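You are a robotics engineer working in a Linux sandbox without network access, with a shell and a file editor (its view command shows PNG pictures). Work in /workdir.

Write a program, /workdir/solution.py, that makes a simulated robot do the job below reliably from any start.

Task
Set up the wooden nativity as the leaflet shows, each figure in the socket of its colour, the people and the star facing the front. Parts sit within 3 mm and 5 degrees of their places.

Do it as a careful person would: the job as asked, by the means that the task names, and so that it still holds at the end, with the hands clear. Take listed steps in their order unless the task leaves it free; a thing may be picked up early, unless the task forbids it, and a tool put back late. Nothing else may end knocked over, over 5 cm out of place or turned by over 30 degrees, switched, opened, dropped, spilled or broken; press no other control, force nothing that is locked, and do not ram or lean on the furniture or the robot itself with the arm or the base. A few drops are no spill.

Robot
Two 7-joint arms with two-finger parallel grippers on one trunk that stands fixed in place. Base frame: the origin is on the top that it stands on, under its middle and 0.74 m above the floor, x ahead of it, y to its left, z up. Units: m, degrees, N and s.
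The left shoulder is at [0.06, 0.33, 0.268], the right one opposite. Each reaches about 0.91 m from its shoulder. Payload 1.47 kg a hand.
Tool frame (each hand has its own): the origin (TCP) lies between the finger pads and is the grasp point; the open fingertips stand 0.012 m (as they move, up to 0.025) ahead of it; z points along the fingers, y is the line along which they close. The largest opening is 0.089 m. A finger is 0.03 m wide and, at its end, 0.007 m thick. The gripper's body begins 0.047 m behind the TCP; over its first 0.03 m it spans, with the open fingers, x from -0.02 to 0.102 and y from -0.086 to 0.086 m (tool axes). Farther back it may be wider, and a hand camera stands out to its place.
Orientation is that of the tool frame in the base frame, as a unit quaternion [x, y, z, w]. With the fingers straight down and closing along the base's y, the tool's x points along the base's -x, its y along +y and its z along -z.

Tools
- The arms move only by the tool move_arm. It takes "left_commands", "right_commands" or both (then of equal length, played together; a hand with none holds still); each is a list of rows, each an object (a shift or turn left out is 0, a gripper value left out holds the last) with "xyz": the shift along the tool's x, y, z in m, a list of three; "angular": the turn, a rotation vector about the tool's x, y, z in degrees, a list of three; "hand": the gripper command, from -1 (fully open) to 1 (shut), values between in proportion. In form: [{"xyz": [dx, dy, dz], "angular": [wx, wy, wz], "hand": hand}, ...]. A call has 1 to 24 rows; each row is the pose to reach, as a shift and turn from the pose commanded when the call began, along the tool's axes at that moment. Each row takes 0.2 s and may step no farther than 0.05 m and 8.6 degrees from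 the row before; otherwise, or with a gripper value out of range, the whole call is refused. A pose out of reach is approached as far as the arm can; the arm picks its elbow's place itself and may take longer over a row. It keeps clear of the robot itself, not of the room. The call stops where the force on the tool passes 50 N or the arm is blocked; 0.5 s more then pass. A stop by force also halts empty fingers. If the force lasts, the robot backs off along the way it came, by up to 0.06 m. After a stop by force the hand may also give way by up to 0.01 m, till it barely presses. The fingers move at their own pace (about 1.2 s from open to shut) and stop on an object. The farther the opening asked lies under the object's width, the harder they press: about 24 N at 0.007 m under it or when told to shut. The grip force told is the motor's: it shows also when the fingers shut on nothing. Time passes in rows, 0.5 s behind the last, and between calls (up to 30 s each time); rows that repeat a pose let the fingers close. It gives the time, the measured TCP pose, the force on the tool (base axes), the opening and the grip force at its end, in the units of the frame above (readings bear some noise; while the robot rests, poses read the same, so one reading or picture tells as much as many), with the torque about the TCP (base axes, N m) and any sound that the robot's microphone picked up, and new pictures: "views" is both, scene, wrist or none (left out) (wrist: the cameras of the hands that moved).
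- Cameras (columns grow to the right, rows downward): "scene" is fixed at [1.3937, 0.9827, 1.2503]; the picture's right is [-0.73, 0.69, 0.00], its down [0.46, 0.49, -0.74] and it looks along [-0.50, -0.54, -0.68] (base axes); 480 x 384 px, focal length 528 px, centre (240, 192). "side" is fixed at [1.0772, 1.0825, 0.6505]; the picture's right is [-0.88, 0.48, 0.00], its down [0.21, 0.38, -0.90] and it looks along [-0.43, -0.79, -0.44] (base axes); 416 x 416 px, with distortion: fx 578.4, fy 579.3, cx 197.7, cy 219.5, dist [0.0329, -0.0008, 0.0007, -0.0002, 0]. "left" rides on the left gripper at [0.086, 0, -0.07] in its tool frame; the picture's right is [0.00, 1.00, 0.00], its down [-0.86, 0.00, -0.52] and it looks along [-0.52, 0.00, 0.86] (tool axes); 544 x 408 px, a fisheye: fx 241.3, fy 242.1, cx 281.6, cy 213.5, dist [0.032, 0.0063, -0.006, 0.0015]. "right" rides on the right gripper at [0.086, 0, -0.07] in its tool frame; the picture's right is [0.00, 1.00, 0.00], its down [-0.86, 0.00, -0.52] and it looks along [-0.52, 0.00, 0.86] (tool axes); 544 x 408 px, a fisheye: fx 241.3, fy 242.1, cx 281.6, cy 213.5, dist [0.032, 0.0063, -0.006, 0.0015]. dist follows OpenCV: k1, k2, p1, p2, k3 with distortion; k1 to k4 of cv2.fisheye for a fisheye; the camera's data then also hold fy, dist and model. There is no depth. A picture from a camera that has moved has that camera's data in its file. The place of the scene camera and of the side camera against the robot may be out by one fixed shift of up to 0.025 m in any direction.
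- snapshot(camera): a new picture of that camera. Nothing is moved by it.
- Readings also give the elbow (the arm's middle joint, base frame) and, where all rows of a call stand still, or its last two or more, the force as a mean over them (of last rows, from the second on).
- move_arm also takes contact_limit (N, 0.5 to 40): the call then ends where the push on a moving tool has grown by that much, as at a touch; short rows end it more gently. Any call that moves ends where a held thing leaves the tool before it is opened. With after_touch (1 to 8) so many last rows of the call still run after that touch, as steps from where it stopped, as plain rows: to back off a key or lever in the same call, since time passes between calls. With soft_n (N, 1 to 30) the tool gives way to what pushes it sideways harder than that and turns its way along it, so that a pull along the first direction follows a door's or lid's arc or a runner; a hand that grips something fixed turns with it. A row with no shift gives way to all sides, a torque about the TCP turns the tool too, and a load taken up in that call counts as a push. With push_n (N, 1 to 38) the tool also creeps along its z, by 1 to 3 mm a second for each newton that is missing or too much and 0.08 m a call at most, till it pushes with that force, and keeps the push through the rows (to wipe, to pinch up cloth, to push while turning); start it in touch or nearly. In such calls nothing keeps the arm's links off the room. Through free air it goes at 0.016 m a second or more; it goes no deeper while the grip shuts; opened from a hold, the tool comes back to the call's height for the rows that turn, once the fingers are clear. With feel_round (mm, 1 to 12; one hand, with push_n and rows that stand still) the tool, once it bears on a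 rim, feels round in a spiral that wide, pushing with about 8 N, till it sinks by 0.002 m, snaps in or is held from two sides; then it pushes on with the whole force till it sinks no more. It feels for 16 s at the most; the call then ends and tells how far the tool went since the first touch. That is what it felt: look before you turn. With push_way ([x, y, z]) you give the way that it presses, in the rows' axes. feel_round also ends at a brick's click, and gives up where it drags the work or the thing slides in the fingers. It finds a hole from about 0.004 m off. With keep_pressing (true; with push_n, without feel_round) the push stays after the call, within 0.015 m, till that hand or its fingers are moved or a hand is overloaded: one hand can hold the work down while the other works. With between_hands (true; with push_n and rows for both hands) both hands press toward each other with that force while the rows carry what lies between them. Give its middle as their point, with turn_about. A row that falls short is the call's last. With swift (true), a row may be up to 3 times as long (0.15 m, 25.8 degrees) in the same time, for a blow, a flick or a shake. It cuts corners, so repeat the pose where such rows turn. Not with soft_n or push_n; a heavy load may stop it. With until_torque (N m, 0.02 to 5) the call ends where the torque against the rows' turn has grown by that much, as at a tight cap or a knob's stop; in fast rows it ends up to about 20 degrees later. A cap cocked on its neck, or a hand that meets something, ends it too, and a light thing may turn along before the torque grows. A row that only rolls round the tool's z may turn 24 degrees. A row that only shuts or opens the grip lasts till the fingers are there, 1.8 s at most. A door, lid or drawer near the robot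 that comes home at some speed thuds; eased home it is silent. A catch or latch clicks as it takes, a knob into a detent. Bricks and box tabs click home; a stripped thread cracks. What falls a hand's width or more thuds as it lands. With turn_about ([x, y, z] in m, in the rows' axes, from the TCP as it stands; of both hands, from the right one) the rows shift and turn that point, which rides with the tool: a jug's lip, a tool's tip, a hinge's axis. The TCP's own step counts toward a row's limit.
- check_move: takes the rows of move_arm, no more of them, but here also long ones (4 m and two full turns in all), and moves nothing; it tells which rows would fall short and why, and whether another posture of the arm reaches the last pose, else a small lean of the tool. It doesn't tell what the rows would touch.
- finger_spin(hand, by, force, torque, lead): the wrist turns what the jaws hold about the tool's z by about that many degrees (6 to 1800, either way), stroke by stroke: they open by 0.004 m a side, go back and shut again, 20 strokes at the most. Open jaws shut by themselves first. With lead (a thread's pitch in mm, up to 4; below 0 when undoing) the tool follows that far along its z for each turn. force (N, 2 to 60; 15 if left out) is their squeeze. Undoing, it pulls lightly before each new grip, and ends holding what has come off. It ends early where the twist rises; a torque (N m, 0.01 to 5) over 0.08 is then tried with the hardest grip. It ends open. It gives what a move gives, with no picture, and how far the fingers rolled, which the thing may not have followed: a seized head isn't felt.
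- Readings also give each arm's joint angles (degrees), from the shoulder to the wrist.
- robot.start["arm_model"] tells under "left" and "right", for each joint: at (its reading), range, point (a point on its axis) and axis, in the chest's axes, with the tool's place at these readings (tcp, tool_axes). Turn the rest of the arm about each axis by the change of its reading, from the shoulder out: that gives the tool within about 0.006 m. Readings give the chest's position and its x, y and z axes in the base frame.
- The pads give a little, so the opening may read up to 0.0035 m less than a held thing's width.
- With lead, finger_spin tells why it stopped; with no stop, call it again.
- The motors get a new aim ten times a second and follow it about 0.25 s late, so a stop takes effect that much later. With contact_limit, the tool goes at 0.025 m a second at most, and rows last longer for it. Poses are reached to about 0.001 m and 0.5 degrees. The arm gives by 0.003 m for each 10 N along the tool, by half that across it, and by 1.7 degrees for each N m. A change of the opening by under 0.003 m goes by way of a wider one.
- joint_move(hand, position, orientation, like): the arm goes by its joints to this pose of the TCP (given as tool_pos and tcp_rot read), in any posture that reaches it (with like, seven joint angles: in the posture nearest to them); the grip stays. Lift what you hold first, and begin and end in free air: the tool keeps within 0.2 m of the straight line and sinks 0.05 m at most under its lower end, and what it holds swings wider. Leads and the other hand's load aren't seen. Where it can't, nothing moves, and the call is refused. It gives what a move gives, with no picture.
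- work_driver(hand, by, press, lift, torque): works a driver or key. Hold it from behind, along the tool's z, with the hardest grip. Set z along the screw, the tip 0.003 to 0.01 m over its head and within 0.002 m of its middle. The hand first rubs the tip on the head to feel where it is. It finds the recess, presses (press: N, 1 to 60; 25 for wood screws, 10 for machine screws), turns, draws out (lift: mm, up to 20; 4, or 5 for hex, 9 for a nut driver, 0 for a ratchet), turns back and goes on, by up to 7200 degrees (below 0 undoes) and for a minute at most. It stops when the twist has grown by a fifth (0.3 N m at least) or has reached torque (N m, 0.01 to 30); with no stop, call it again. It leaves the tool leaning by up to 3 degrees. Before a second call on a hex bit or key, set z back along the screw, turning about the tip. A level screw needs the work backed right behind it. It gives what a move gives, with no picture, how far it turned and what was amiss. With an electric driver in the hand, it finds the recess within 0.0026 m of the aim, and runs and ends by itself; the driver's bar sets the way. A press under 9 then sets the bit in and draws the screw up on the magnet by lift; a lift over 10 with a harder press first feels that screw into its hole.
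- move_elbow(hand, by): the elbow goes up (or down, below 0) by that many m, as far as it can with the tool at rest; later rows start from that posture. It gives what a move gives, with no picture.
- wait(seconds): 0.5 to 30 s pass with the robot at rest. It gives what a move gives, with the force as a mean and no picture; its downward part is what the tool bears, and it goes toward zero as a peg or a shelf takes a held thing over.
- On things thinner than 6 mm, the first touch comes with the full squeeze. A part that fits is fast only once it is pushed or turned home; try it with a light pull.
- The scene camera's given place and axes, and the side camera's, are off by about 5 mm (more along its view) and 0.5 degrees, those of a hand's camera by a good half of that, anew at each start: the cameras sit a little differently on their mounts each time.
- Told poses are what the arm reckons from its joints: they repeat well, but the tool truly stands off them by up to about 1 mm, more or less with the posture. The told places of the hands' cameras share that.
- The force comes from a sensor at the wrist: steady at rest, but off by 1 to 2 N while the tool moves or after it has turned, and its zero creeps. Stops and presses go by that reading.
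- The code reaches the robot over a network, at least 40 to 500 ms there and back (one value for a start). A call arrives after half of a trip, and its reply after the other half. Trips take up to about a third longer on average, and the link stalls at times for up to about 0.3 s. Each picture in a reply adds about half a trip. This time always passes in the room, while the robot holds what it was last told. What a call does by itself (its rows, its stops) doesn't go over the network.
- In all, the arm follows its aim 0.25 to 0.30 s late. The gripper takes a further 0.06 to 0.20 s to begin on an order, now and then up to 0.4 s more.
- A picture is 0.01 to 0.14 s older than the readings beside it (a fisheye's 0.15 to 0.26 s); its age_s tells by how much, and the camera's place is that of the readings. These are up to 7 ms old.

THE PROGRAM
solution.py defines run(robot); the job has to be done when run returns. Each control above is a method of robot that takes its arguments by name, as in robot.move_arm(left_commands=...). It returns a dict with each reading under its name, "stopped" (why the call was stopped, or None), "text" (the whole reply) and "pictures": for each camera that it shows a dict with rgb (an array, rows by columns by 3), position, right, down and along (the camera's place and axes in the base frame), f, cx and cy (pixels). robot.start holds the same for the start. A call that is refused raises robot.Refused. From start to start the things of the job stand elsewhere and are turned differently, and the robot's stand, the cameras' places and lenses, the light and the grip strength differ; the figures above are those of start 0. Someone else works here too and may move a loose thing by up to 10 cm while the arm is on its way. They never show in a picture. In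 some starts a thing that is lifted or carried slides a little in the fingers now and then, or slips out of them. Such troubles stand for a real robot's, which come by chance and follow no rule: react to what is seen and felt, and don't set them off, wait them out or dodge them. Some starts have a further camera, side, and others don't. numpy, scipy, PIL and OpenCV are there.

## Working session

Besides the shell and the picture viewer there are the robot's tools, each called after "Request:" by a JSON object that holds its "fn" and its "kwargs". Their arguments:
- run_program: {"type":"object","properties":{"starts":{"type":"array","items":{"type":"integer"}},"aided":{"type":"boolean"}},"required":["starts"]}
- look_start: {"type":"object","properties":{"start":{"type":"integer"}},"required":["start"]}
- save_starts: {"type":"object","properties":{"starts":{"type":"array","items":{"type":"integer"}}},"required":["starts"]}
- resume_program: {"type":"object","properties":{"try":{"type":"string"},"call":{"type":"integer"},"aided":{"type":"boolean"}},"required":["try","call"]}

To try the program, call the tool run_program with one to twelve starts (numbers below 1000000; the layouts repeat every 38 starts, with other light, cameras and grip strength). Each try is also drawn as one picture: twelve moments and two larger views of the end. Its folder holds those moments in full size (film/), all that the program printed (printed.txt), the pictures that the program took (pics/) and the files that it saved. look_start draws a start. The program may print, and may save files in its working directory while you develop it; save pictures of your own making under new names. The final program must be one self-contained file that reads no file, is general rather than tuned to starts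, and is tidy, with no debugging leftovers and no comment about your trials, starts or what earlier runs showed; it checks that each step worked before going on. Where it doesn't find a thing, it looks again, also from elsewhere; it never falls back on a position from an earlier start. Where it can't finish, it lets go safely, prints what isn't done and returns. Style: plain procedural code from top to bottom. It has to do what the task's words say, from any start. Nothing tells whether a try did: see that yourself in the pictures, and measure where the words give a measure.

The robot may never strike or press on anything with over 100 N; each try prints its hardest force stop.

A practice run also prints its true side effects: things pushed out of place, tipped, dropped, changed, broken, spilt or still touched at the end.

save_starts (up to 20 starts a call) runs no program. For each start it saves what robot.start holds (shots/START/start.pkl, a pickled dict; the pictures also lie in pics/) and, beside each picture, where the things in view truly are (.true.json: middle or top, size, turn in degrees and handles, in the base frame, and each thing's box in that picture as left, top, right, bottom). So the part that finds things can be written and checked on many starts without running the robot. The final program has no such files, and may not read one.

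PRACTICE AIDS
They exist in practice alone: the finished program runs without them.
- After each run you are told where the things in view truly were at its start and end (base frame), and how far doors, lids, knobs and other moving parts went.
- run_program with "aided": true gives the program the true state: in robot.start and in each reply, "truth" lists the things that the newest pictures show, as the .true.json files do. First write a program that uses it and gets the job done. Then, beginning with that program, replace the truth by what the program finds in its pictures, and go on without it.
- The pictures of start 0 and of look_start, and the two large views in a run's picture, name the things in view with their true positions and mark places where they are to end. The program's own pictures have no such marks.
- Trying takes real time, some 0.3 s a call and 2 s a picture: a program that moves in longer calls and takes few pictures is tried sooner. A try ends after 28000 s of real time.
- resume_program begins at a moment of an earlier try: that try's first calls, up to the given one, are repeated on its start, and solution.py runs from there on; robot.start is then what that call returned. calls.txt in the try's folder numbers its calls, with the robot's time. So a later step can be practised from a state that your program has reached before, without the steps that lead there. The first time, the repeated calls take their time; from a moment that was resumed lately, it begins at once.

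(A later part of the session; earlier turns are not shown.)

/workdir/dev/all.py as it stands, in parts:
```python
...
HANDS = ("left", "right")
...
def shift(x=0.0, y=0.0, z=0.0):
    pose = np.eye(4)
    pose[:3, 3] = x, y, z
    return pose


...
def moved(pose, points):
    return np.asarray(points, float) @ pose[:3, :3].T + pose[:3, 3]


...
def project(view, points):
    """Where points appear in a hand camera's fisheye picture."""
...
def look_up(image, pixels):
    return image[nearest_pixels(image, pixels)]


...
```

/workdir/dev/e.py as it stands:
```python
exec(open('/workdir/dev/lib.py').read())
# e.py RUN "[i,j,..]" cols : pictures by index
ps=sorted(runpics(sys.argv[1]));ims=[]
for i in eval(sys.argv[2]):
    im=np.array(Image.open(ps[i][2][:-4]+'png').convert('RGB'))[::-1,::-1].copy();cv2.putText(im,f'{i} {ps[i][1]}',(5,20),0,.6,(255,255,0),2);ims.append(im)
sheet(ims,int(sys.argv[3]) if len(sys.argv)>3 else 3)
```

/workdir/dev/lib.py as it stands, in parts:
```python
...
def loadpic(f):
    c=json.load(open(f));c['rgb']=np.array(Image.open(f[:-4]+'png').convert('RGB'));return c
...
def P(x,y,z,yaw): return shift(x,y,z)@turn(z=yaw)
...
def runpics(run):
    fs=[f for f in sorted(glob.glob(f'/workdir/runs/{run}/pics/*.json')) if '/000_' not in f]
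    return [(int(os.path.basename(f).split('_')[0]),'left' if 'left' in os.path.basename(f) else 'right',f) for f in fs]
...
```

Request:
{"fn": "run_program", "kwargs": {"starts": [114,115,116,117,118,119,120,121,122,123]}}

```text
start 114: the program ran to its end; ended at 72 s after 46 calls; force stops 0; side effects: none; picture: runs/016_start114/film.png
truly, at the start (base frame, m): nativity plinth middle [0.513, 0.065, 0.01], turned 90.0 degrees; painted back wall middle [0.428, -0.267, 0.057], turned 90.0 degrees; little fence middle [0.478, -0.317, 0.036], turned 90.0 degrees; stable post middle [0.453, -0.377, 0.066], turned 90.0 degrees; little fence middle [0.478, -0.217, 0.036], turned 90.0 degrees; stable post middle [0.452, -0.157, 0.066], turned 90.0 degrees; straw roof middle [0.615, -0.266, 0.031], turned 90.0 degrees; flowered gable middle [0.351, -0.26, 0.027], turned -81.0 degrees; gilt star middle [0.509, -0.151, 0.03], turned -59.0 degrees; mother figure middle [0.513, 0.37, 0.042], turned 90.0 degrees; father figure middle [0.462, 0.459, 0.042], turned 113.0 degrees; angel figure middle [0.452, 0.295, 0.042], turned 90.0 degrees; red king figure middle [0.529, 0.444, 0.042], turned 87.0 degrees; green king figure middle [0.453, 0.37, 0.042], turned 90.0 degrees; purple king figure middle [0.513, 0.295, 0.042], turned 90.0 degrees; llama figure middle [0.573, 0.447, 0.044], turned 90.0 degrees
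truly, at the end (base frame, m): nativity plinth middle [0.513, 0.065, 0.01], turned 90.0 degrees; painted back wall middle [0.428, -0.267, 0.057], turned 90.0 degrees; little fence middle [0.478, -0.317, 0.036], turned 90.0 degrees; stable post middle [0.453, -0.377, 0.066], turned 90.0 degrees; little fence middle [0.478, -0.217, 0.036], turned 90.0 degrees; stable post middle [0.452, -0.157, 0.066], turned 90.0 degrees; straw roof middle [0.615, -0.266, 0.031], turned 90.0 degrees; flowered gable middle [0.351, -0.26, 0.027], turned -81.0 degrees; gilt star middle [0.509, -0.151, 0.03], turned -59.0 degrees; mother figure middle [0.513, 0.37, 0.042], turned 90.0 degrees; father figure middle [0.462, 0.459, 0.042], turned 113.0 degrees; angel figure middle [0.452, 0.295, 0.042], turned 90.0 degrees; red king figure middle [0.529, 0.444, 0.042], turned 87.0 degrees; green king figure middle [0.453, 0.37, 0.042], turned 90.0 degrees; purple king figure middle [0.513, 0.295, 0.042], turned 90.0 degrees; llama figure middle [0.573, 0.447, 0.044], turned 90.0 degrees

start 115: the program ran to its end; ended at 74 s after 46 calls; force stops 0; side effects: none; picture: runs/016_start115/film.png
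truly, at the start (base frame, m): nativity plinth middle [0.536, 0.042, 0.01], turned -178.0 degrees; painted back wall middle [0.431, -0.255, 0.057], turned 90.0 degrees; little fence middle [0.481, -0.305, 0.036], turned 90.0 degrees; stable post middle [0.455, -0.365, 0.066], turned 90.0 degrees; little fence middle [0.481, -0.205, 0.036], turned 90.0 degrees; stable post middle [0.455, -0.145, 0.066], turned 90.0 degrees; straw roof middle [0.618, -0.255, 0.031], turned 90.0 degrees; flowered gable middle [0.71, -0.261, 0.027], turned -100.0 degrees; gilt star middle [0.531, -0.155, 0.03], turned 90.0 degrees; mother figure middle [0.505, 0.369, 0.042], turned 90.0 degrees; father figure middle [0.445, 0.444, 0.042], turned 90.0 degrees; angel figure middle [0.445, 0.294, 0.042], turned 90.0 degrees; red king figure middle [0.505, 0.444, 0.042], turned 90.0 degrees; green king figure middle [0.445, 0.369, 0.042], turned 90.0 degrees; purple king figure middle [0.506, 0.294, 0.042], turned 90.0 degrees; llama figure middle [0.565, 0.446, 0.044], turned 90.0 degrees
truly, at the end (base frame, m): nativity plinth middle [0.536, 0.042, 0.01], turned -178.0 degrees; painted back wall middle [0.431, -0.255, 0.057], turned 90.0 degrees; little fence middle [0.481, -0.305, 0.036], turned 90.0 degrees; stable post middle [0.455, -0.365, 0.066], turned 90.0 degrees; little fence middle [0.481, -0.205, 0.036], turned 90.0 degrees; stable post middle [0.455, -0.145, 0.066], turned 90.0 degrees; straw roof middle [0.618, -0.255, 0.031], turned 90.0 degrees; flowered gable middle [0.71, -0.261, 0.027], turned -100.0 degrees; gilt star middle [0.531, -0.155, 0.03], turned 90.0 degrees; mother figure middle [0.505, 0.369, 0.042], turned 90.0 degrees; father figure middle [0.445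, 0.444, 0.042], turned 90.0 degrees; angel figure middle [0.445, 0.294, 0.042], turned 90.0 degrees; red king figure middle [0.505, 0.444, 0.042], turned 90.0 degrees; green king figure middle [0.445, 0.369, 0.042], turned 90.0 degrees; purple king figure middle [0.506, 0.294, 0.042], turned 90.0 degrees; llama figure middle [0.565, 0.446, 0.044], turned 90.0 degrees

start 116: the program ran to its end; ended at 71 s after 46 calls; force stops 0; side effects: none; picture: runs/016_start116/film.png
truly, at the start (base frame, m): nativity plinth middle [0.463, 0.015, 0.01], turned 90.0 degrees; painted back wall middle [0.378, -0.312, 0.057], turned 93.0 degrees; little fence middle [0.431, -0.36, 0.036], turned 93.0 degrees; stable post middle [0.408, -0.421, 0.066], turned 93.0 degrees; little fence middle [0.426, -0.26, 0.036], turned 93.0 degrees; stable post middle [0.396, -0.201, 0.066], turned 93.0 degrees; straw roof middle [0.565, -0.302, 0.031], turned 93.0 degrees; flowered gable middle [0.665, -0.222, 0.027], turned -93.0 degrees; gilt star middle [0.473, -0.207, 0.03], turned 93.0 degrees; mother figure middle [0.463, 0.32, 0.042], turned 90.0 degrees; father figure middle [0.403, 0.395, 0.042], turned 90.0 degrees; angel figure middle [0.402, 0.245, 0.042], turned 90.0 degrees; red king figure middle [0.476, 0.38, 0.042], turned -77.0 degrees; green king figure middle [0.403, 0.32, 0.042], turned 90.0 degrees; purple king figure middle [0.463, 0.245, 0.042], turned 90.0 degrees; llama figure middle [0.523, 0.397, 0.044], turned 90.0 degrees
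truly, at the end (base frame, m): nativity plinth middle [0.463, 0.015, 0.01], turned 90.0 degrees; painted back wall middle [0.378, -0.312, 0.057], turned 93.0 degrees; little fence middle [0.431, -0.36, 0.036], turned 93.0 degrees; stable post middle [0.408, -0.421, 0.066], turned 93.0 degrees; little fence middle [0.426, -0.26, 0.036], turned 93.0 degrees; stable post middle [0.396, -0.201, 0.066], turned 93.0 degrees; straw roof middle [0.565, -0.302, 0.031], turned 93.0 degrees; flowered gable middle [0.665, -0.222, 0.027], turned -93.0 degrees; gilt star middle [0.473, -0.207, 0.03], turned 93.0 degrees; mother figure middle [0.463, 0.32, 0.042], turned 90.0 degrees; father figure middle [0.403, 0.395, 0.042], turned 90.0 degrees; angel figure middle [0.402, 0.245, 0.042], turned 90.0 degrees; red king figure middle [0.476, 0.38, 0.042], turned -77.0 degrees; green king figure middle [0.403, 0.32, 0.042], turned 90.0 degrees; purple king figure middle [0.463, 0.245, 0.042], turned 90.0 degrees; llama figure middle [0.523, 0.397, 0.044], turned 90.0 degrees

start 117: the program ran to its end; ended at 65 s after 46 calls; force stops 0; side effects: none; picture: runs/016_start117/film.png
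truly, at the start (base frame, m): nativity plinth middle [0.513, 0.015, 0.01], turned 90.0 degrees; painted back wall middle [0.431, -0.305, 0.057], turned 90.0 degrees; little fence middle [0.481, -0.355, 0.036], turned 90.0 degrees; stable post middle [0.455, -0.415, 0.066], turned 90.0 degrees; little fence middle [0.481, -0.255, 0.036], turned 90.0 degrees; stable post middle [0.455, -0.195, 0.066], turned 90.0 degrees; straw roof middle [0.618, -0.305, 0.031], turned 90.0 degrees; flowered gable middle [0.531, -0.335, 0.035], turned 90.0 degrees; gilt star middle [0.531, -0.205, 0.03], turned 90.0 degrees; mother figure middle [0.513, 0.32, 0.042], turned 90.0 degrees; father figure middle [0.453, 0.395, 0.042], turned 90.0 degrees; angel figure middle [0.452, 0.245, 0.042], turned 90.0 degrees; red king figure middle [0.533, 0.397, 0.042], turned -48.0 degrees; green king figure middle [0.453, 0.32, 0.042], turned 90.0 degrees; purple king figure middle [0.513, 0.245, 0.042], turned 90.0 degrees; llama figure middle [0.573, 0.397, 0.044], turned 90.0 degrees
truly, at the end (base frame, m): nativity plinth middle [0.513, 0.015, 0.01], turned 90.0 degrees; painted back wall middle [0.431, -0.305, 0.057], turned 90.0 degrees; little fence middle [0.481, -0.355, 0.036], turned 90.0 degrees; stable post middle [0.455, -0.415, 0.066], turned 90.0 degrees; little fence middle [0.481, -0.255, 0.036], turned 90.0 degrees; stable post middle [0.455, -0.195, 0.066], turned 90.0 degrees; straw roof middle [0.618, -0.305, 0.031], turned 90.0 degrees; flowered gable middle [0.531, -0.335, 0.035], turned 90.0 degrees; gilt star middle [0.531, -0.205, 0.03], turned 90.0 degrees; mother figure middle [0.513, 0.32, 0.042], turned 90.0 degrees; father figure middle [0.453, 0.395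, 0.042], turned 90.0 degrees; angel figure middle [0.452, 0.245, 0.042], turned 90.0 degrees; red king figure middle [0.533, 0.397, 0.042], turned -48.0 degrees; green king figure middle [0.453, 0.32, 0.042], turned 90.0 degrees; purple king figure middle [0.513, 0.245, 0.042], turned 90.0 degrees; llama figure middle [0.573, 0.397, 0.044], turned 90.0 degrees

start 118: the program ran to its end; ended at 73 s after 46 calls; force stops 0; side effects: none; picture: runs/016_start118/film.png
truly, at the start (base frame, m): nativity plinth middle [0.513, -0.035, 0.01], turned 90.0 degrees; painted back wall middle [0.425, -0.344, 0.057], turned 87.0 degrees; little fence middle [0.472, -0.396, 0.036], turned 87.0 degrees; stable post middle [0.443, -0.455, 0.066], turned 87.0 degrees; little fence middle [0.477, -0.297, 0.036], turned 87.0 degrees; stable post middle [0.454, -0.235, 0.066], turned 87.0 degrees; straw roof middle [0.611, -0.353, 0.031], turned 87.0 degrees; flowered gable middle [0.465, -0.544, 0.027], turned 20.0 degrees; gilt star middle [0.529, -0.249, 0.03], turned 87.0 degrees; mother figure middle [0.513, 0.27, 0.042], turned 90.0 degrees; father figure middle [0.453, 0.345, 0.042], turned 90.0 degrees; angel figure middle [0.452, 0.195, 0.042], turned 90.0 degrees; red king figure middle [0.513, 0.345, 0.042], turned 90.0 degrees; green king figure middle [0.453, 0.27, 0.042], turned 90.0 degrees; purple king figure middle [0.513, 0.195, 0.042], turned 90.0 degrees; llama figure middle [0.573, 0.347, 0.044], turned 90.0 degrees
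truly, at the end (base frame, m): nativity plinth middle [0.513, -0.035, 0.01], turned 90.0 degrees; painted back wall middle [0.425, -0.344, 0.057], turned 87.0 degrees; little fence middle [0.472, -0.396, 0.036], turned 87.0 degrees; stable post middle [0.443, -0.455, 0.066], turned 87.0 degrees; little fence middle [0.477, -0.297, 0.036], turned 87.0 degrees; stable post middle [0.454, -0.235, 0.066], turned 87.0 degrees; straw roof middle [0.611, -0.353, 0.031], turned 87.0 degrees; flowered gable middle [0.465, -0.544, 0.027], turned 20.0 degrees; gilt star middle [0.529, -0.249, 0.03], turned 87.0 degrees; mother figure middle [0.513, 0.27, 0.042], turned 90.0 degrees; father figure middle [0.453, 0.345, 0.042], turned 90.0 degrees; angel figure middle [0.452, 0.195, 0.042], turned 90.0 degrees; red king figure middle [0.513, 0.345, 0.042], turned 90.0 degrees; green king figure middle [0.453, 0.27, 0.042], turned 90.0 degrees; purple king figure middle [0.513, 0.195, 0.042], turned 90.0 degrees; llama figure middle [0.573, 0.347, 0.044], turned 90.0 degrees

start 119: the program ran to its end; ended at 66 s after 46 calls; force stops 0; side effects: none; picture: runs/016_start119/film.png
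truly, at the start (base frame, m): nativity plinth middle [0.513, -0.035, 0.01], turned 90.0 degrees; painted back wall middle [0.451, -0.365, 0.057], turned 96.0 degrees; little fence middle [0.506, -0.41, 0.036], turned 96.0 degrees; stable post middle [0.486, -0.472, 0.066], turned 96.0 degrees; little fence middle [0.496, -0.31, 0.036], turned 96.0 degrees; stable post middle [0.464, -0.253, 0.066], turned 96.0 degrees; straw roof middle [0.637, -0.346, 0.031], turned 96.0 degrees; flowered gable middle [0.554, -0.385, 0.035], turned 96.0 degrees; gilt star middle [0.541, -0.256, 0.03], turned 96.0 degrees; mother figure middle [0.513, 0.27, 0.042], turned 90.0 degrees; father figure middle [0.472, 0.357, 0.042], turned -152.0 degrees; angel figure middle [0.452, 0.195, 0.042], turned 90.0 degrees; red king figure middle [0.513, 0.345, 0.042], turned 90.0 degrees; green king figure middle [0.453, 0.27, 0.042], turned 90.0 degrees; purple king figure middle [0.513, 0.195, 0.042], turned 90.0 degrees; llama figure middle [0.573, 0.347, 0.044], turned 90.0 degrees
truly, at the end (base frame, m): nativity plinth middle [0.513, -0.035, 0.01], turned 90.0 degrees; painted back wall middle [0.451, -0.365, 0.057], turned 96.0 degrees; little fence middle [0.506, -0.41, 0.036], turned 96.0 degrees; stable post middle [0.486, -0.472, 0.066], turned 96.0 degrees; little fence middle [0.496, -0.31, 0.036], turned 96.0 degrees; stable post middle [0.464, -0.253, 0.066], turned 96.0 degrees; straw roof middle [0.637, -0.346, 0.031], turned 96.0 degrees; flowered gable middle [0.554, -0.385, 0.035], turned 96.0 degrees; gilt star middle [0.541, -0.256, 0.03], turned 96.0 degrees; mother figure middle [0.513, 0.27, 0.042], turned 90.0 degrees; father figure middle [0.472, 0.357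, 0.042], turned -152.0 degrees; angel figure middle [0.452, 0.195, 0.042], turned 90.0 degrees; red king figure middle [0.513, 0.345, 0.042], turned 90.0 degrees; green king figure middle [0.453, 0.27, 0.042], turned 90.0 degrees; purple king figure middle [0.513, 0.195, 0.042], turned 90.0 degrees; llama figure middle [0.573, 0.347, 0.044], turned 90.0 degrees

start 120: the program crashed; ended at 36 s after 24 calls; force stops 0; side effects: none; picture: runs/016_start120/film.png
truly, at the start (base frame, m): nativity plinth middle [0.513, -0.035, 0.01], turned 90.0 degrees; painted back wall middle [0.446, -0.368, 0.057], turned 95.0 degrees; little fence middle [0.5, -0.413, 0.036], turned 95.0 degrees; stable post middle [0.48, -0.475, 0.066], turned 95.0 degrees; little fence middle [0.492, -0.314, 0.036], turned 95.0 degrees; stable post middle [0.461, -0.256, 0.066], turned 95.0 degrees; straw roof middle [0.633, -0.352, 0.031], turned 95.0 degrees; flowered gable middle [0.373, -0.382, 0.027], turned 113.0 degrees; gilt star middle [0.538, -0.26, 0.03], turned 95.0 degrees; mother figure middle [0.513, 0.27, 0.042], turned 90.0 degrees; father figure middle [0.453, 0.345, 0.042], turned 90.0 degrees; angel figure middle [0.452, 0.195, 0.042], turned 90.0 degrees; red king figure middle [0.513, 0.345, 0.042], turned 90.0 degrees; green king figure middle [0.453, 0.27, 0.042], turned 90.0 degrees; purple king figure middle [0.513, 0.195, 0.042], turned 90.0 degrees; llama figure middle [0.573, 0.347, 0.044], turned 90.0 degrees
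truly, at the end (base frame, m): nativity plinth middle [0.513, -0.035, 0.01], turned 90.0 degrees; painted back wall middle [0.446, -0.368, 0.057], turned 95.0 degrees; little fence middle [0.5, -0.413, 0.036], turned 95.0 degrees; stable post middle [0.48, -0.475, 0.066], turned 95.0 degrees; little fence middle [0.492, -0.314, 0.036], turned 95.0 degrees; stable post middle [0.461, -0.256, 0.066], turned 95.0 degrees; straw roof middle [0.633, -0.352, 0.031], turned 95.0 degrees; flowered gable middle [0.373, -0.382, 0.027], turned 113.0 degrees; gilt star middle [0.538, -0.26, 0.03], turned 95.0 degrees; mother figure middle [0.513, 0.27, 0.042], turned 90.0 degrees; father figure middle [0.453, 0.345, 0.042], turned 90.0 degrees; angel figure middle [0.452, 0.195, 0.042], turned 90.0 degrees; red king figure middle [0.513, 0.345, 0.042], turned 90.0 degrees; green king figure middle [0.453, 0.27, 0.042], turned 90.0 degrees; purple king figure middle [0.513, 0.195, 0.042], turned 90.0 degrees; llama figure middle [0.573, 0.347, 0.044], turned 90.0 degrees
Traceback (most recent call last):
  File "solution.py", line 1834, in run
    survey(job)
    ~~~~~~^^^^^
  File "solution.py", line 1316, in survey
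    raise RuntimeError("the plinth or the leaflet is not to be seen")
RuntimeError: the plinth or the leaflet is not to be seen

start 121: the program crashed; ended at 40 s after 24 calls; force stops 0; side effects: none; picture: runs/016_start121/film.png
truly, at the start (base frame, m): nativity plinth middle [0.513, -0.035, 0.01], turned 90.0 degrees; painted back wall middle [0.441, -0.36, 0.057], turned 93.0 degrees; little fence middle [0.494, -0.407, 0.036], turned 93.0 degrees; stable post middle [0.471, -0.468, 0.066], turned 93.0 degrees; little fence middle [0.488, -0.307, 0.036], turned 93.0 degrees; stable post middle [0.459, -0.249, 0.066], turned 93.0 degrees; straw roof middle [0.628, -0.35, 0.031], turned 93.0 degrees; flowered gable middle [0.536, -0.427, 0.035], turned -85.0 degrees; gilt star middle [0.519, -0.262, 0.03], turned 177.0 degrees; mother figure middle [0.513, 0.27, 0.042], turned 90.0 degrees; father figure middle [0.453, 0.345, 0.042], turned 90.0 degrees; angel figure middle [0.452, 0.195, 0.042], turned 90.0 degrees; red king figure middle [0.513, 0.345, 0.042], turned 90.0 degrees; green king figure middle [0.453, 0.27, 0.042], turned 90.0 degrees; purple king figure middle [0.513, 0.195, 0.042], turned 90.0 degrees; llama figure middle [0.573, 0.347, 0.044], turned 90.0 degrees
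truly, at the end (base frame, m): nativity plinth middle [0.513, -0.035, 0.01], turned 90.0 degrees; painted back wall middle [0.441, -0.36, 0.057], turned 93.0 degrees; little fence middle [0.494, -0.407, 0.036], turned 93.0 degrees; stable post middle [0.471, -0.468, 0.066], turned 93.0 degrees; little fence middle [0.488, -0.307, 0.036], turned 93.0 degrees; stable post middle [0.459, -0.249, 0.066], turned 93.0 degrees; straw roof middle [0.628, -0.35, 0.031], turned 93.0 degrees; flowered gable middle [0.536, -0.427, 0.035], turned -85.0 degrees; gilt star middle [0.519, -0.262, 0.03], turned 177.0 degrees; mother figure middle [0.513, 0.27, 0.042], turned 90.0 degrees; father figure middle [0.453, 0.345, 0.042], turned 90.0 degrees; angel figure middle [0.452, 0.195, 0.042], turned 90.0 degrees; red king figure middle [0.513, 0.345, 0.042], turned 90.0 degrees; green king figure middle [0.453, 0.27, 0.042], turned 90.0 degrees; purple king figure middle [0.513, 0.195, 0.042], turned 90.0 degrees; llama figure middle [0.573, 0.347, 0.044], turned 90.0 degrees
Traceback (most recent call last):
  File "solution.py", line 1834, in run
    survey(job)
    ~~~~~~^^^^^
  File "solution.py", line 1316, in survey
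    raise RuntimeError("the plinth or the leaflet is not to be seen")
RuntimeError: the plinth or the leaflet is not to be seen

start 122: the program ran to its end; ended at 75 s after 46 calls; force stops 0; side effects: none; picture: runs/016_start122/film.png
truly, at the start (base frame, m): nativity plinth middle [0.54, -0.075, 0.01], turned -168.0 degrees; painted back wall middle [0.425, -0.35, 0.057], turned 87.0 degrees; little fence middle [0.472, -0.403, 0.036], turned 87.0 degrees; stable post middle [0.443, -0.461, 0.066], turned 87.0 degrees; little fence middle [0.478, -0.303, 0.036], turned 87.0 degrees; stable post middle [0.455, -0.242, 0.066], turned 87.0 degrees; straw roof middle [0.612, -0.361, 0.031], turned 87.0 degrees; flowered gable middle [0.33, -0.552, 0.027], turned 8.0 degrees; gilt star middle [0.53, -0.256, 0.03], turned 87.0 degrees; mother figure middle [0.513, 0.27, 0.042], turned 90.0 degrees; father figure middle [0.453, 0.345, 0.042], turned 90.0 degrees; angel figure middle [0.452, 0.195, 0.042], turned 90.0 degrees; red king figure middle [0.518, 0.354, 0.042], turned -160.0 degrees; green king figure middle [0.453, 0.27, 0.042], turned 90.0 degrees; purple king figure middle [0.513, 0.195, 0.042], turned 90.0 degrees; llama figure middle [0.573, 0.347, 0.044], turned 90.0 degrees
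truly, at the end (base frame, m): nativity plinth middle [0.54, -0.075, 0.01], turned -168.0 degrees; painted back wall middle [0.425, -0.35, 0.057], turned 87.0 degrees; little fence middle [0.472, -0.403, 0.036], turned 87.0 degrees; stable post middle [0.443, -0.461, 0.066], turned 87.0 degrees; little fence middle [0.478, -0.303, 0.036], turned 87.0 degrees; stable post middle [0.455, -0.242, 0.066], turned 87.0 degrees; straw roof middle [0.612, -0.361, 0.031], turned 87.0 degrees; flowered gable middle [0.33, -0.552, 0.027], turned 8.0 degrees; gilt star middle [0.53, -0.256, 0.03], turned 87.0 degrees; mother figure middle [0.513, 0.27, 0.042], turned 90.0 degrees; father figure middle [0.453, 0.345, 0.042], turned 90.0 degrees; angel figure middle [0.452, 0.195, 0.042], turned 90.0 degrees; red king figure middle [0.518, 0.354, 0.042], turned -160.0 degrees; green king figure middle [0.453, 0.27, 0.042], turned 90.0 degrees; purple king figure middle [0.513, 0.195, 0.042], turned 90.0 degrees; llama figure middle [0.573, 0.347, 0.044], turned 90.0 degrees

start 123: the program ran to its end; ended at 72 s after 54 calls; force stops 0; side effects: none; picture: runs/016_start123/film.png
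truly, at the start (base frame, m): nativity plinth middle [0.513, -0.035, 0.01], turned 90.0 degrees; painted back wall middle [0.424, -0.341, 0.057], turned 87.0 degrees; little fence middle [0.472, -0.394, 0.036], turned 87.0 degrees; stable post middle [0.443, -0.453, 0.066], turned 87.0 degrees; little fence middle [0.477, -0.294, 0.036], turned 87.0 degrees; stable post middle [0.454, -0.233, 0.066], turned 87.0 degrees; straw roof middle [0.611, -0.351, 0.031], turned 87.0 degrees; flowered gable middle [0.523, -0.377, 0.035], turned 87.0 degrees; gilt star middle [0.529, -0.247, 0.03], turned 87.0 degrees; mother figure middle [0.513, 0.27, 0.042], turned 90.0 degrees; father figure middle [0.453, 0.345, 0.042], turned 90.0 degrees; angel figure middle [0.452, 0.195, 0.042], turned 90.0 degrees; red king figure middle [0.508, 0.36, 0.042], turned -49.0 degrees; green king figure middle [0.453, 0.27, 0.042], turned 90.0 degrees; purple king figure middle [0.513, 0.195, 0.042], turned 90.0 degrees; llama figure middle [0.573, 0.347, 0.044], turned 90.0 degrees
truly, at the end (base frame, m): nativity plinth middle [0.513, -0.035, 0.01], turned 90.0 degrees; painted back wall middle [0.424, -0.341, 0.057], turned 87.0 degrees; little fence middle [0.472, -0.394, 0.036], turned 87.0 degrees; stable post middle [0.443, -0.453, 0.066], turned 87.0 degrees; little fence middle [0.477, -0.294, 0.036], turned 87.0 degrees; stable post middle [0.454, -0.233, 0.066], turned 87.0 degrees; straw roof middle [0.611, -0.351, 0.031], turned 87.0 degrees; flowered gable middle [0.523, -0.377, 0.035], turned 87.0 degrees; gilt star middle [0.529, -0.247, 0.03], turned 87.0 degrees; mother figure middle [0.513, 0.27, 0.042], turned 90.0 degrees; father figure middle [0.453, 0.345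, 0.042], turned 90.0 degrees; angel figure middle [0.452, 0.195, 0.042], turned 90.0 degrees; red king figure middle [0.508, 0.36, 0.042], turned -49.0 degrees; green king figure middle [0.453, 0.27, 0.042], turned 90.0 degrees; purple king figure middle [0.513, 0.195, 0.042], turned 90.0 degrees; llama figure middle [0.573, 0.347, 0.044], turned 90.0 degrees
```

```bash
cd /workdir; sort -n -r /tmp/mem.txt | head -3; grep Mem /tmp/mem.txt | sort -k3 -n -r | head -1; ls runs/016_start120 runs/016_start120/pics | head -20 | tr '\n' ' '; cat tr.py | head -20; for s in 114 115 116 117 118 119 120 121 122 123; do grep "search plinth" runs/016_start$s/log.txt | cut -c1-100; done
```

```text
Mem:            3984        2448        1350          13         411        1536
runs/016_start120: calls.txt film film.png first.pkl log.txt pics printed.txt solution.py states.pkl  runs/016_start120/pics: 000_left.json 000_left.png 000_right.json 000_right.png 000_scene.json 000_scene.png 000_side.json 000_side.png import json,glob,pickle,sys
def truth(s):
    out={}
    for f in sorted(glob.glob(f'shots/{s}/pics/*.true.json')):
        j=json.load(open(f))
        for t in j['things']:
            out[(t['name'],tuple(t.get('centre',t.get('top',[]))))]=t
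    return list(out.values())
if __name__=='__main__':
  for s in map(int,sys.argv[1:]):
    d=pickle.load(open(f'shots/{s}/start.pkl','rb'))
    print('---',s,d['left_tool_pos'],d['right_tool_pos'],d['chest position'])
    for t in sorted(truth(s),key=lambda t:t['name']): print({k:v for k,v in t.items() if k!='box'}.values())
  12.9 search plinth [512.81  64.99   0.  ] 90.58 0.0 sup 0.59 1560.0 col 0.48 plain inf
  13.1 search plinth [536.43  41.62  -0.  ] -178.17 0.0 sup 0.73 1683.7 col 1.24 plain inf
  13.2 search plinth [467.53  17.91   0.  ] 90.02 0.0 sup 0.75 1496.0 col 0.55 plain inf
  12.1 search plinth [515.58  16.56  -0.  ] 89.79 0.0 sup 0.83 1548.0 col 0.82 plain inf
  13.1 search plinth [513.86 -39.23   0.  ] 89.89 0.0 sup 0.6 1549.0 col 0.1 plain inf
  12.3 search plinth [513.2  -33.59  -0.  ] 90.05 0.0 sup 0.55 1555.0 col 0.39 plain inf
  11.9 search plinth [848.82 468.33   0.  ] 82.59 0.0 sup 0.0 0.0 col 0.54 plain inf
  22.0 search plinth [ 41.08 770.98   0.  ] -45.7 0.0 sup 0.21 143.0 col 0.1 plain inf
  35.8 search plinth [919.85 400.33   0.  ] 41.39 0.0 sup 0.0 0.0 col 0.31 plain inf
  12.3 search plinth [512.89 -31.74   0.  ] 91.61 0.0 sup 0.35 1551.0 col 0.77 plain inf
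  23.6 search plinth [512.93 -31.82   0.  ] 91.51 0.0 sup 0.36 3370.0 col 0.82 plain inf
  39.4 search plinth [512.74 -31.89   0.  ] 91.56 0.0 sup 0.35 4702.0 col 0.84 plain inf
  13.7 search plinth [542.42 -79.06   0.  ] -167.85 0.0 sup 0.62 1678.7 col 0.69 plain inf
  11.4 search plinth [512.22 -30.95  -0.  ] 90.7 0.0 sup 0.37 1552.0 col 1.27 plain inf
  21.0 search plinth [513.42 -36.15  -0.  ] 90.14 0.0 sup 0.49 3372.0 col 1.39 plain inf
```

```bash
cd /workdir && cat > dev/f.py <<'E'
exec(open('/workdir/dev/lib.py').read())
import re
for d in sorted(glob.glob('/workdir/runs/01[356]_*')):
    run=os.path.basename(d)
    try: L=[l for l in open(d+'/log.txt') if 'search plinth' in l]
    except: continue
    v=[float(x) for x in re.findall(r'-?\d+\.\d*',L[-1])]
    T=P(v[1],v[2],0,v[4])
    if run[-3:] in('120','t47'): T=P(513,-35,0,90)
    pts=moved(T,np.mgrid[-150:151:6,-85:86:6,20:21].reshape(3,-1).T)
    out={'left':[], 'right':[]}
    for c,h,f in sorted(runpics(run))[:22]:
        p=loadpic(f);told=shift(*np.array(p['position'])*1000);told[:3,:3]=np.c_[p['right'],p['down'],p['along']]
        vw=Record(pose=told,focal=np.array([p['f'],p['fy']]),dist=p['dist'],centre=np.array([p['cx'],p['cy']]))
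        px=project(vw,pts);ok=(np.hypot(*(px-vw.centre).T)<240)&(px[:,1]>3)&(px[:,1]<260)
        if ok.mean()>.4: out[h].append(np.percentile(look_up(p['rgb'],px[ok]),60,axis=0))
    s=run
    for h in HANDS:
        a=np.array(out[h]);s+=f" | {h[0]} G {a[:,1].min():.0f}-{a[:,1].max():.0f} R/G {np.mean(a[:,0]/a[:,1]):.3f}±{np.std(a[:,0]/a[:,1]):.3f} B/G {np.mean(a[:,2]/a[:,1]):.3f}±{np.std(a[:,2]/a[:,1]):.3f}"
    print(s)
E
timeout 300 python3 dev/f.py
```

```text
013_start0 | l G 152-167 R/G 1.154±0.004 B/G 0.736±0.005 | r G 109-166 R/G 1.163±0.029 B/G 0.689±0.058
013_start1 | l G 135-162 R/G 1.112±0.009 B/G 0.759±0.022 | r G 75-153 R/G 1.161±0.039 B/G 0.674±0.073
013_start2 | l G 160-188 R/G 1.092±0.002 B/G 0.811±0.006 | r G 112-181 R/G 1.154±0.035 B/G 0.715±0.055
013_start20 | l G 110-188 R/G 1.111±0.042 B/G 0.767±0.063 | r G 86-166 R/G 1.172±0.043 B/G 0.705±0.071
013_start3 | l G 152-172 R/G 1.076±0.004 B/G 0.791±0.006 | r G 111-164 R/G 1.151±0.035 B/G 0.690±0.063
013_start4 | l G 130-145 R/G 1.159±0.003 B/G 0.736±0.008 | r G 87-158 R/G 1.164±0.045 B/G 0.663±0.054
015_start39 | l G 154-176 R/G 1.114±0.005 B/G 0.757±0.004 | r G 91-148 R/G 1.148±0.037 B/G 0.677±0.074
015_start43 | l G 157-189 R/G 1.092±0.004 B/G 0.782±0.007 | r G 131-183 R/G 1.127±0.027 B/G 0.692±0.055
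015_start44 | l G 142-177 R/G 1.135±0.002 B/G 0.753±0.009 | r G 122-181 R/G 1.189±0.028 B/G 0.648±0.053
015_start46 | l G 121-137 R/G 1.111±0.004 B/G 0.726±0.005 | r G 79-128 R/G 1.162±0.024 B/G 0.646±0.042
015_start47 | l G 152-182 R/G 1.092±0.018 B/G 0.808±0.034 | r G 124-175 R/G 1.174±0.024 B/G 0.737±0.035
015_start48 | l G 157-174 R/G 1.119±0.007 B/G 0.808±0.008 | r G 93-158 R/G 1.164±0.047 B/G 0.739±0.089
015_start49 | l G 162-189 R/G 1.114±0.003 B/G 0.781±0.010 | r G 117-169 R/G 1.140±0.031 B/G 0.700±0.060
015_start50 | l G 144-174 R/G 1.099±0.002 B/G 0.776±0.004 | r G 100-157 R/G 1.097±0.025 B/G 0.718±0.059
015_start51 | l G 182-208 R/G 1.087±0.003 B/G 0.782±0.004 | r G 106-167 R/G 1.204±0.035 B/G 0.718±0.058
015_start52 | l G 147-168 R/G 1.144±0.003 B/G 0.778±0.003 | r G 109-175 R/G 1.150±0.032 B/G 0.704±0.053
015_start53 | l G 166-188 R/G 1.068±0.004 B/G 0.846±0.007 | r G 102-171 R/G 1.102±0.032 B/G 0.766±0.067
015_start54 | l G 135-152 R/G 1.098±0.003 B/G 0.765±0.012 | r G 86-167 R/G 1.153±0.036 B/G 0.680±0.068
016_start114 | l G 133-154 R/G 1.104±0.004 B/G 0.797±0.005 | r G 111-163 R/G 1.112±0.026 B/G 0.762±0.057
016_start115 | l G 146-171 R/G 1.096±0.002 B/G 0.749±0.004 | r G 77-161 R/G 1.138±0.038 B/G 0.692±0.082
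016_start116 | l G 156-172 R/G 1.133±0.002 B/G 0.769±0.006 | r G 103-147 R/G 1.141±0.024 B/G 0.727±0.052
016_start117 | l G 173-213 R/G 1.036±0.006 B/G 0.839±0.010 | r G 111-175 R/G 1.129±0.033 B/G 0.746±0.061
016_start118 | l G 160-170 R/G 1.189±0.004 B/G 0.790±0.004 | r G 135-178 R/G 1.110±0.024 B/G 0.771±0.051
016_start119 | l G 167-207 R/G 1.109±0.012 B/G 0.816±0.018 | r G 118-157 R/G 1.113±0.032 B/G 0.771±0.057
016_start120 | l G 96-151 R/G 1.194±0.028 B/G 0.648±0.049 | r G 93-125 R/G 1.274±0.020 B/G 0.581±0.027
016_start121 | l G 104-151 R/G 1.140±0.024 B/G 0.673±0.050 | r G 98-139 R/G 1.179±0.020 B/G 0.692±0.030
016_start122 | l G 155-177 R/G 1.078±0.003 B/G 0.826±0.006 | r G 109-160 R/G 1.162±0.037 B/G 0.687±0.076
016_start123 | l G 114-158 R/G 1.078±0.019 B/G 0.766±0.044 | r G 111-174 R/G 1.119±0.029 B/G 0.693±0.062
```

```bash
cd /workdir && python3 - <<'E'
s=open('dev/f.py').read()
s=s.replace("if ok.mean()>.4: out[h].append(np.percentile(look_up(p['rgb'],px[ok]),60,axis=0))","if ok.mean()>.2: out[h].append(look_up(p['rgb'],px[ok]).astype(float))")
s=s[:s.index("        a=np.array(out[h])")]+"""        a=np.concatenate(out[h]);a=a[np.argsort(a[:,1])];n=len(a)
        s+=f" | {h[0]}"
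        for lo,hi in((.2,.3),(.85,.95)):
            m=a[int(lo*n):int(hi*n)].mean(0);s+=f"  {m[1]:.0f} {m[0]/m[1]:.3f} {m[2]/m[1]:.3f}"
    print(s)
"""
open('dev/f.py','w').write(s)
E
timeout 300 python3 dev/f.py; timeout 100 python3 dev/e.py 016_start120 "[0,1,2,3]" 2
```

```text
013_start0 | l  143 1.166 0.716  167 1.149 0.747 | r  87 1.253 0.535  158 1.144 0.733
013_start1 | l  113 1.162 0.681  166 1.101 0.781 | r  74 1.258 0.563  143 1.131 0.733
013_start2 | l  152 1.114 0.775  186 1.089 0.819 | r  91 1.270 0.569  181 1.124 0.765
013_start20 | l  85 1.269 0.635  186 1.086 0.804 | r  79 1.268 0.562  161 1.131 0.770
013_start3 | l  143 1.102 0.744  175 1.071 0.804 | r  84 1.257 0.532  164 1.118 0.755
013_start4 | l  106 1.258 0.678  147 1.151 0.745 | r  59 1.267 0.538  146 1.113 0.732
015_start39 | l  144 1.132 0.726  176 1.110 0.768 | r  89 1.218 0.566  151 1.121 0.735
015_start43 | l  137 1.143 0.680  185 1.090 0.788 | r  101 1.227 0.523  180 1.095 0.760
015_start44 | l  112 1.199 0.665  174 1.131 0.764 | r  77 1.287 0.528  180 1.151 0.720
015_start46 | l  105 1.128 0.695  135 1.107 0.733 | r  72 1.206 0.565  129 1.130 0.702
015_start47 | l  103 1.178 0.659  189 1.062 0.861 | r  84 1.278 0.606  181 1.126 0.816
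015_start48 | l  133 1.167 0.731  175 1.115 0.813 | r  85 1.275 0.598  157 1.124 0.808
015_start49 | l  134 1.174 0.678  187 1.107 0.794 | r  83 1.252 0.531  169 1.107 0.774
015_start50 | l  130 1.123 0.729  168 1.095 0.784 | r  73 1.197 0.573  156 1.075 0.769
015_start51 | l  163 1.118 0.735  208 1.084 0.790 | r  81 1.320 0.573  162 1.180 0.763
015_start52 | l  134 1.170 0.743  164 1.140 0.787 | r  85 1.261 0.560  171 1.122 0.754
015_start53 | l  144 1.100 0.787  190 1.063 0.854 | r  81 1.181 0.651  169 1.067 0.842
015_start54 | l  108 1.142 0.679  149 1.093 0.774 | r  75 1.221 0.566  161 1.116 0.752
016_start114 | l  126 1.115 0.779  154 1.100 0.803 | r  90 1.207 0.625  164 1.092 0.810
016_start115 | l  141 1.105 0.729  171 1.092 0.756 | r  82 1.209 0.590  157 1.115 0.746
016_start116 | l  146 1.146 0.746  170 1.128 0.781 | r  77 1.228 0.593  152 1.120 0.762
016_start117 | l  147 1.096 0.744  216 1.028 0.856 | r  87 1.244 0.585  167 1.099 0.804
016_start118 | l  135 1.230 0.722  171 1.183 0.796 | r  102 1.206 0.609  181 1.082 0.826
016_start119 | l  140 1.184 0.706  208 1.101 0.829 | r  81 1.240 0.587  160 1.078 0.834
016_start120 | l  76 1.248 0.559  151 1.150 0.725 | r  68 1.338 0.487  138 1.232 0.645
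016_start121 | l  81 1.197 0.574  153 1.098 0.745 | r  73 1.242 0.595  148 1.134 0.782
016_start122 | l  139 1.108 0.768  178 1.074 0.836 | r  75 1.262 0.546  158 1.119 0.781
016_start123 | l  101 1.135 0.676  156 1.065 0.801 | r  77 1.208 0.555  173 1.080 0.777
```

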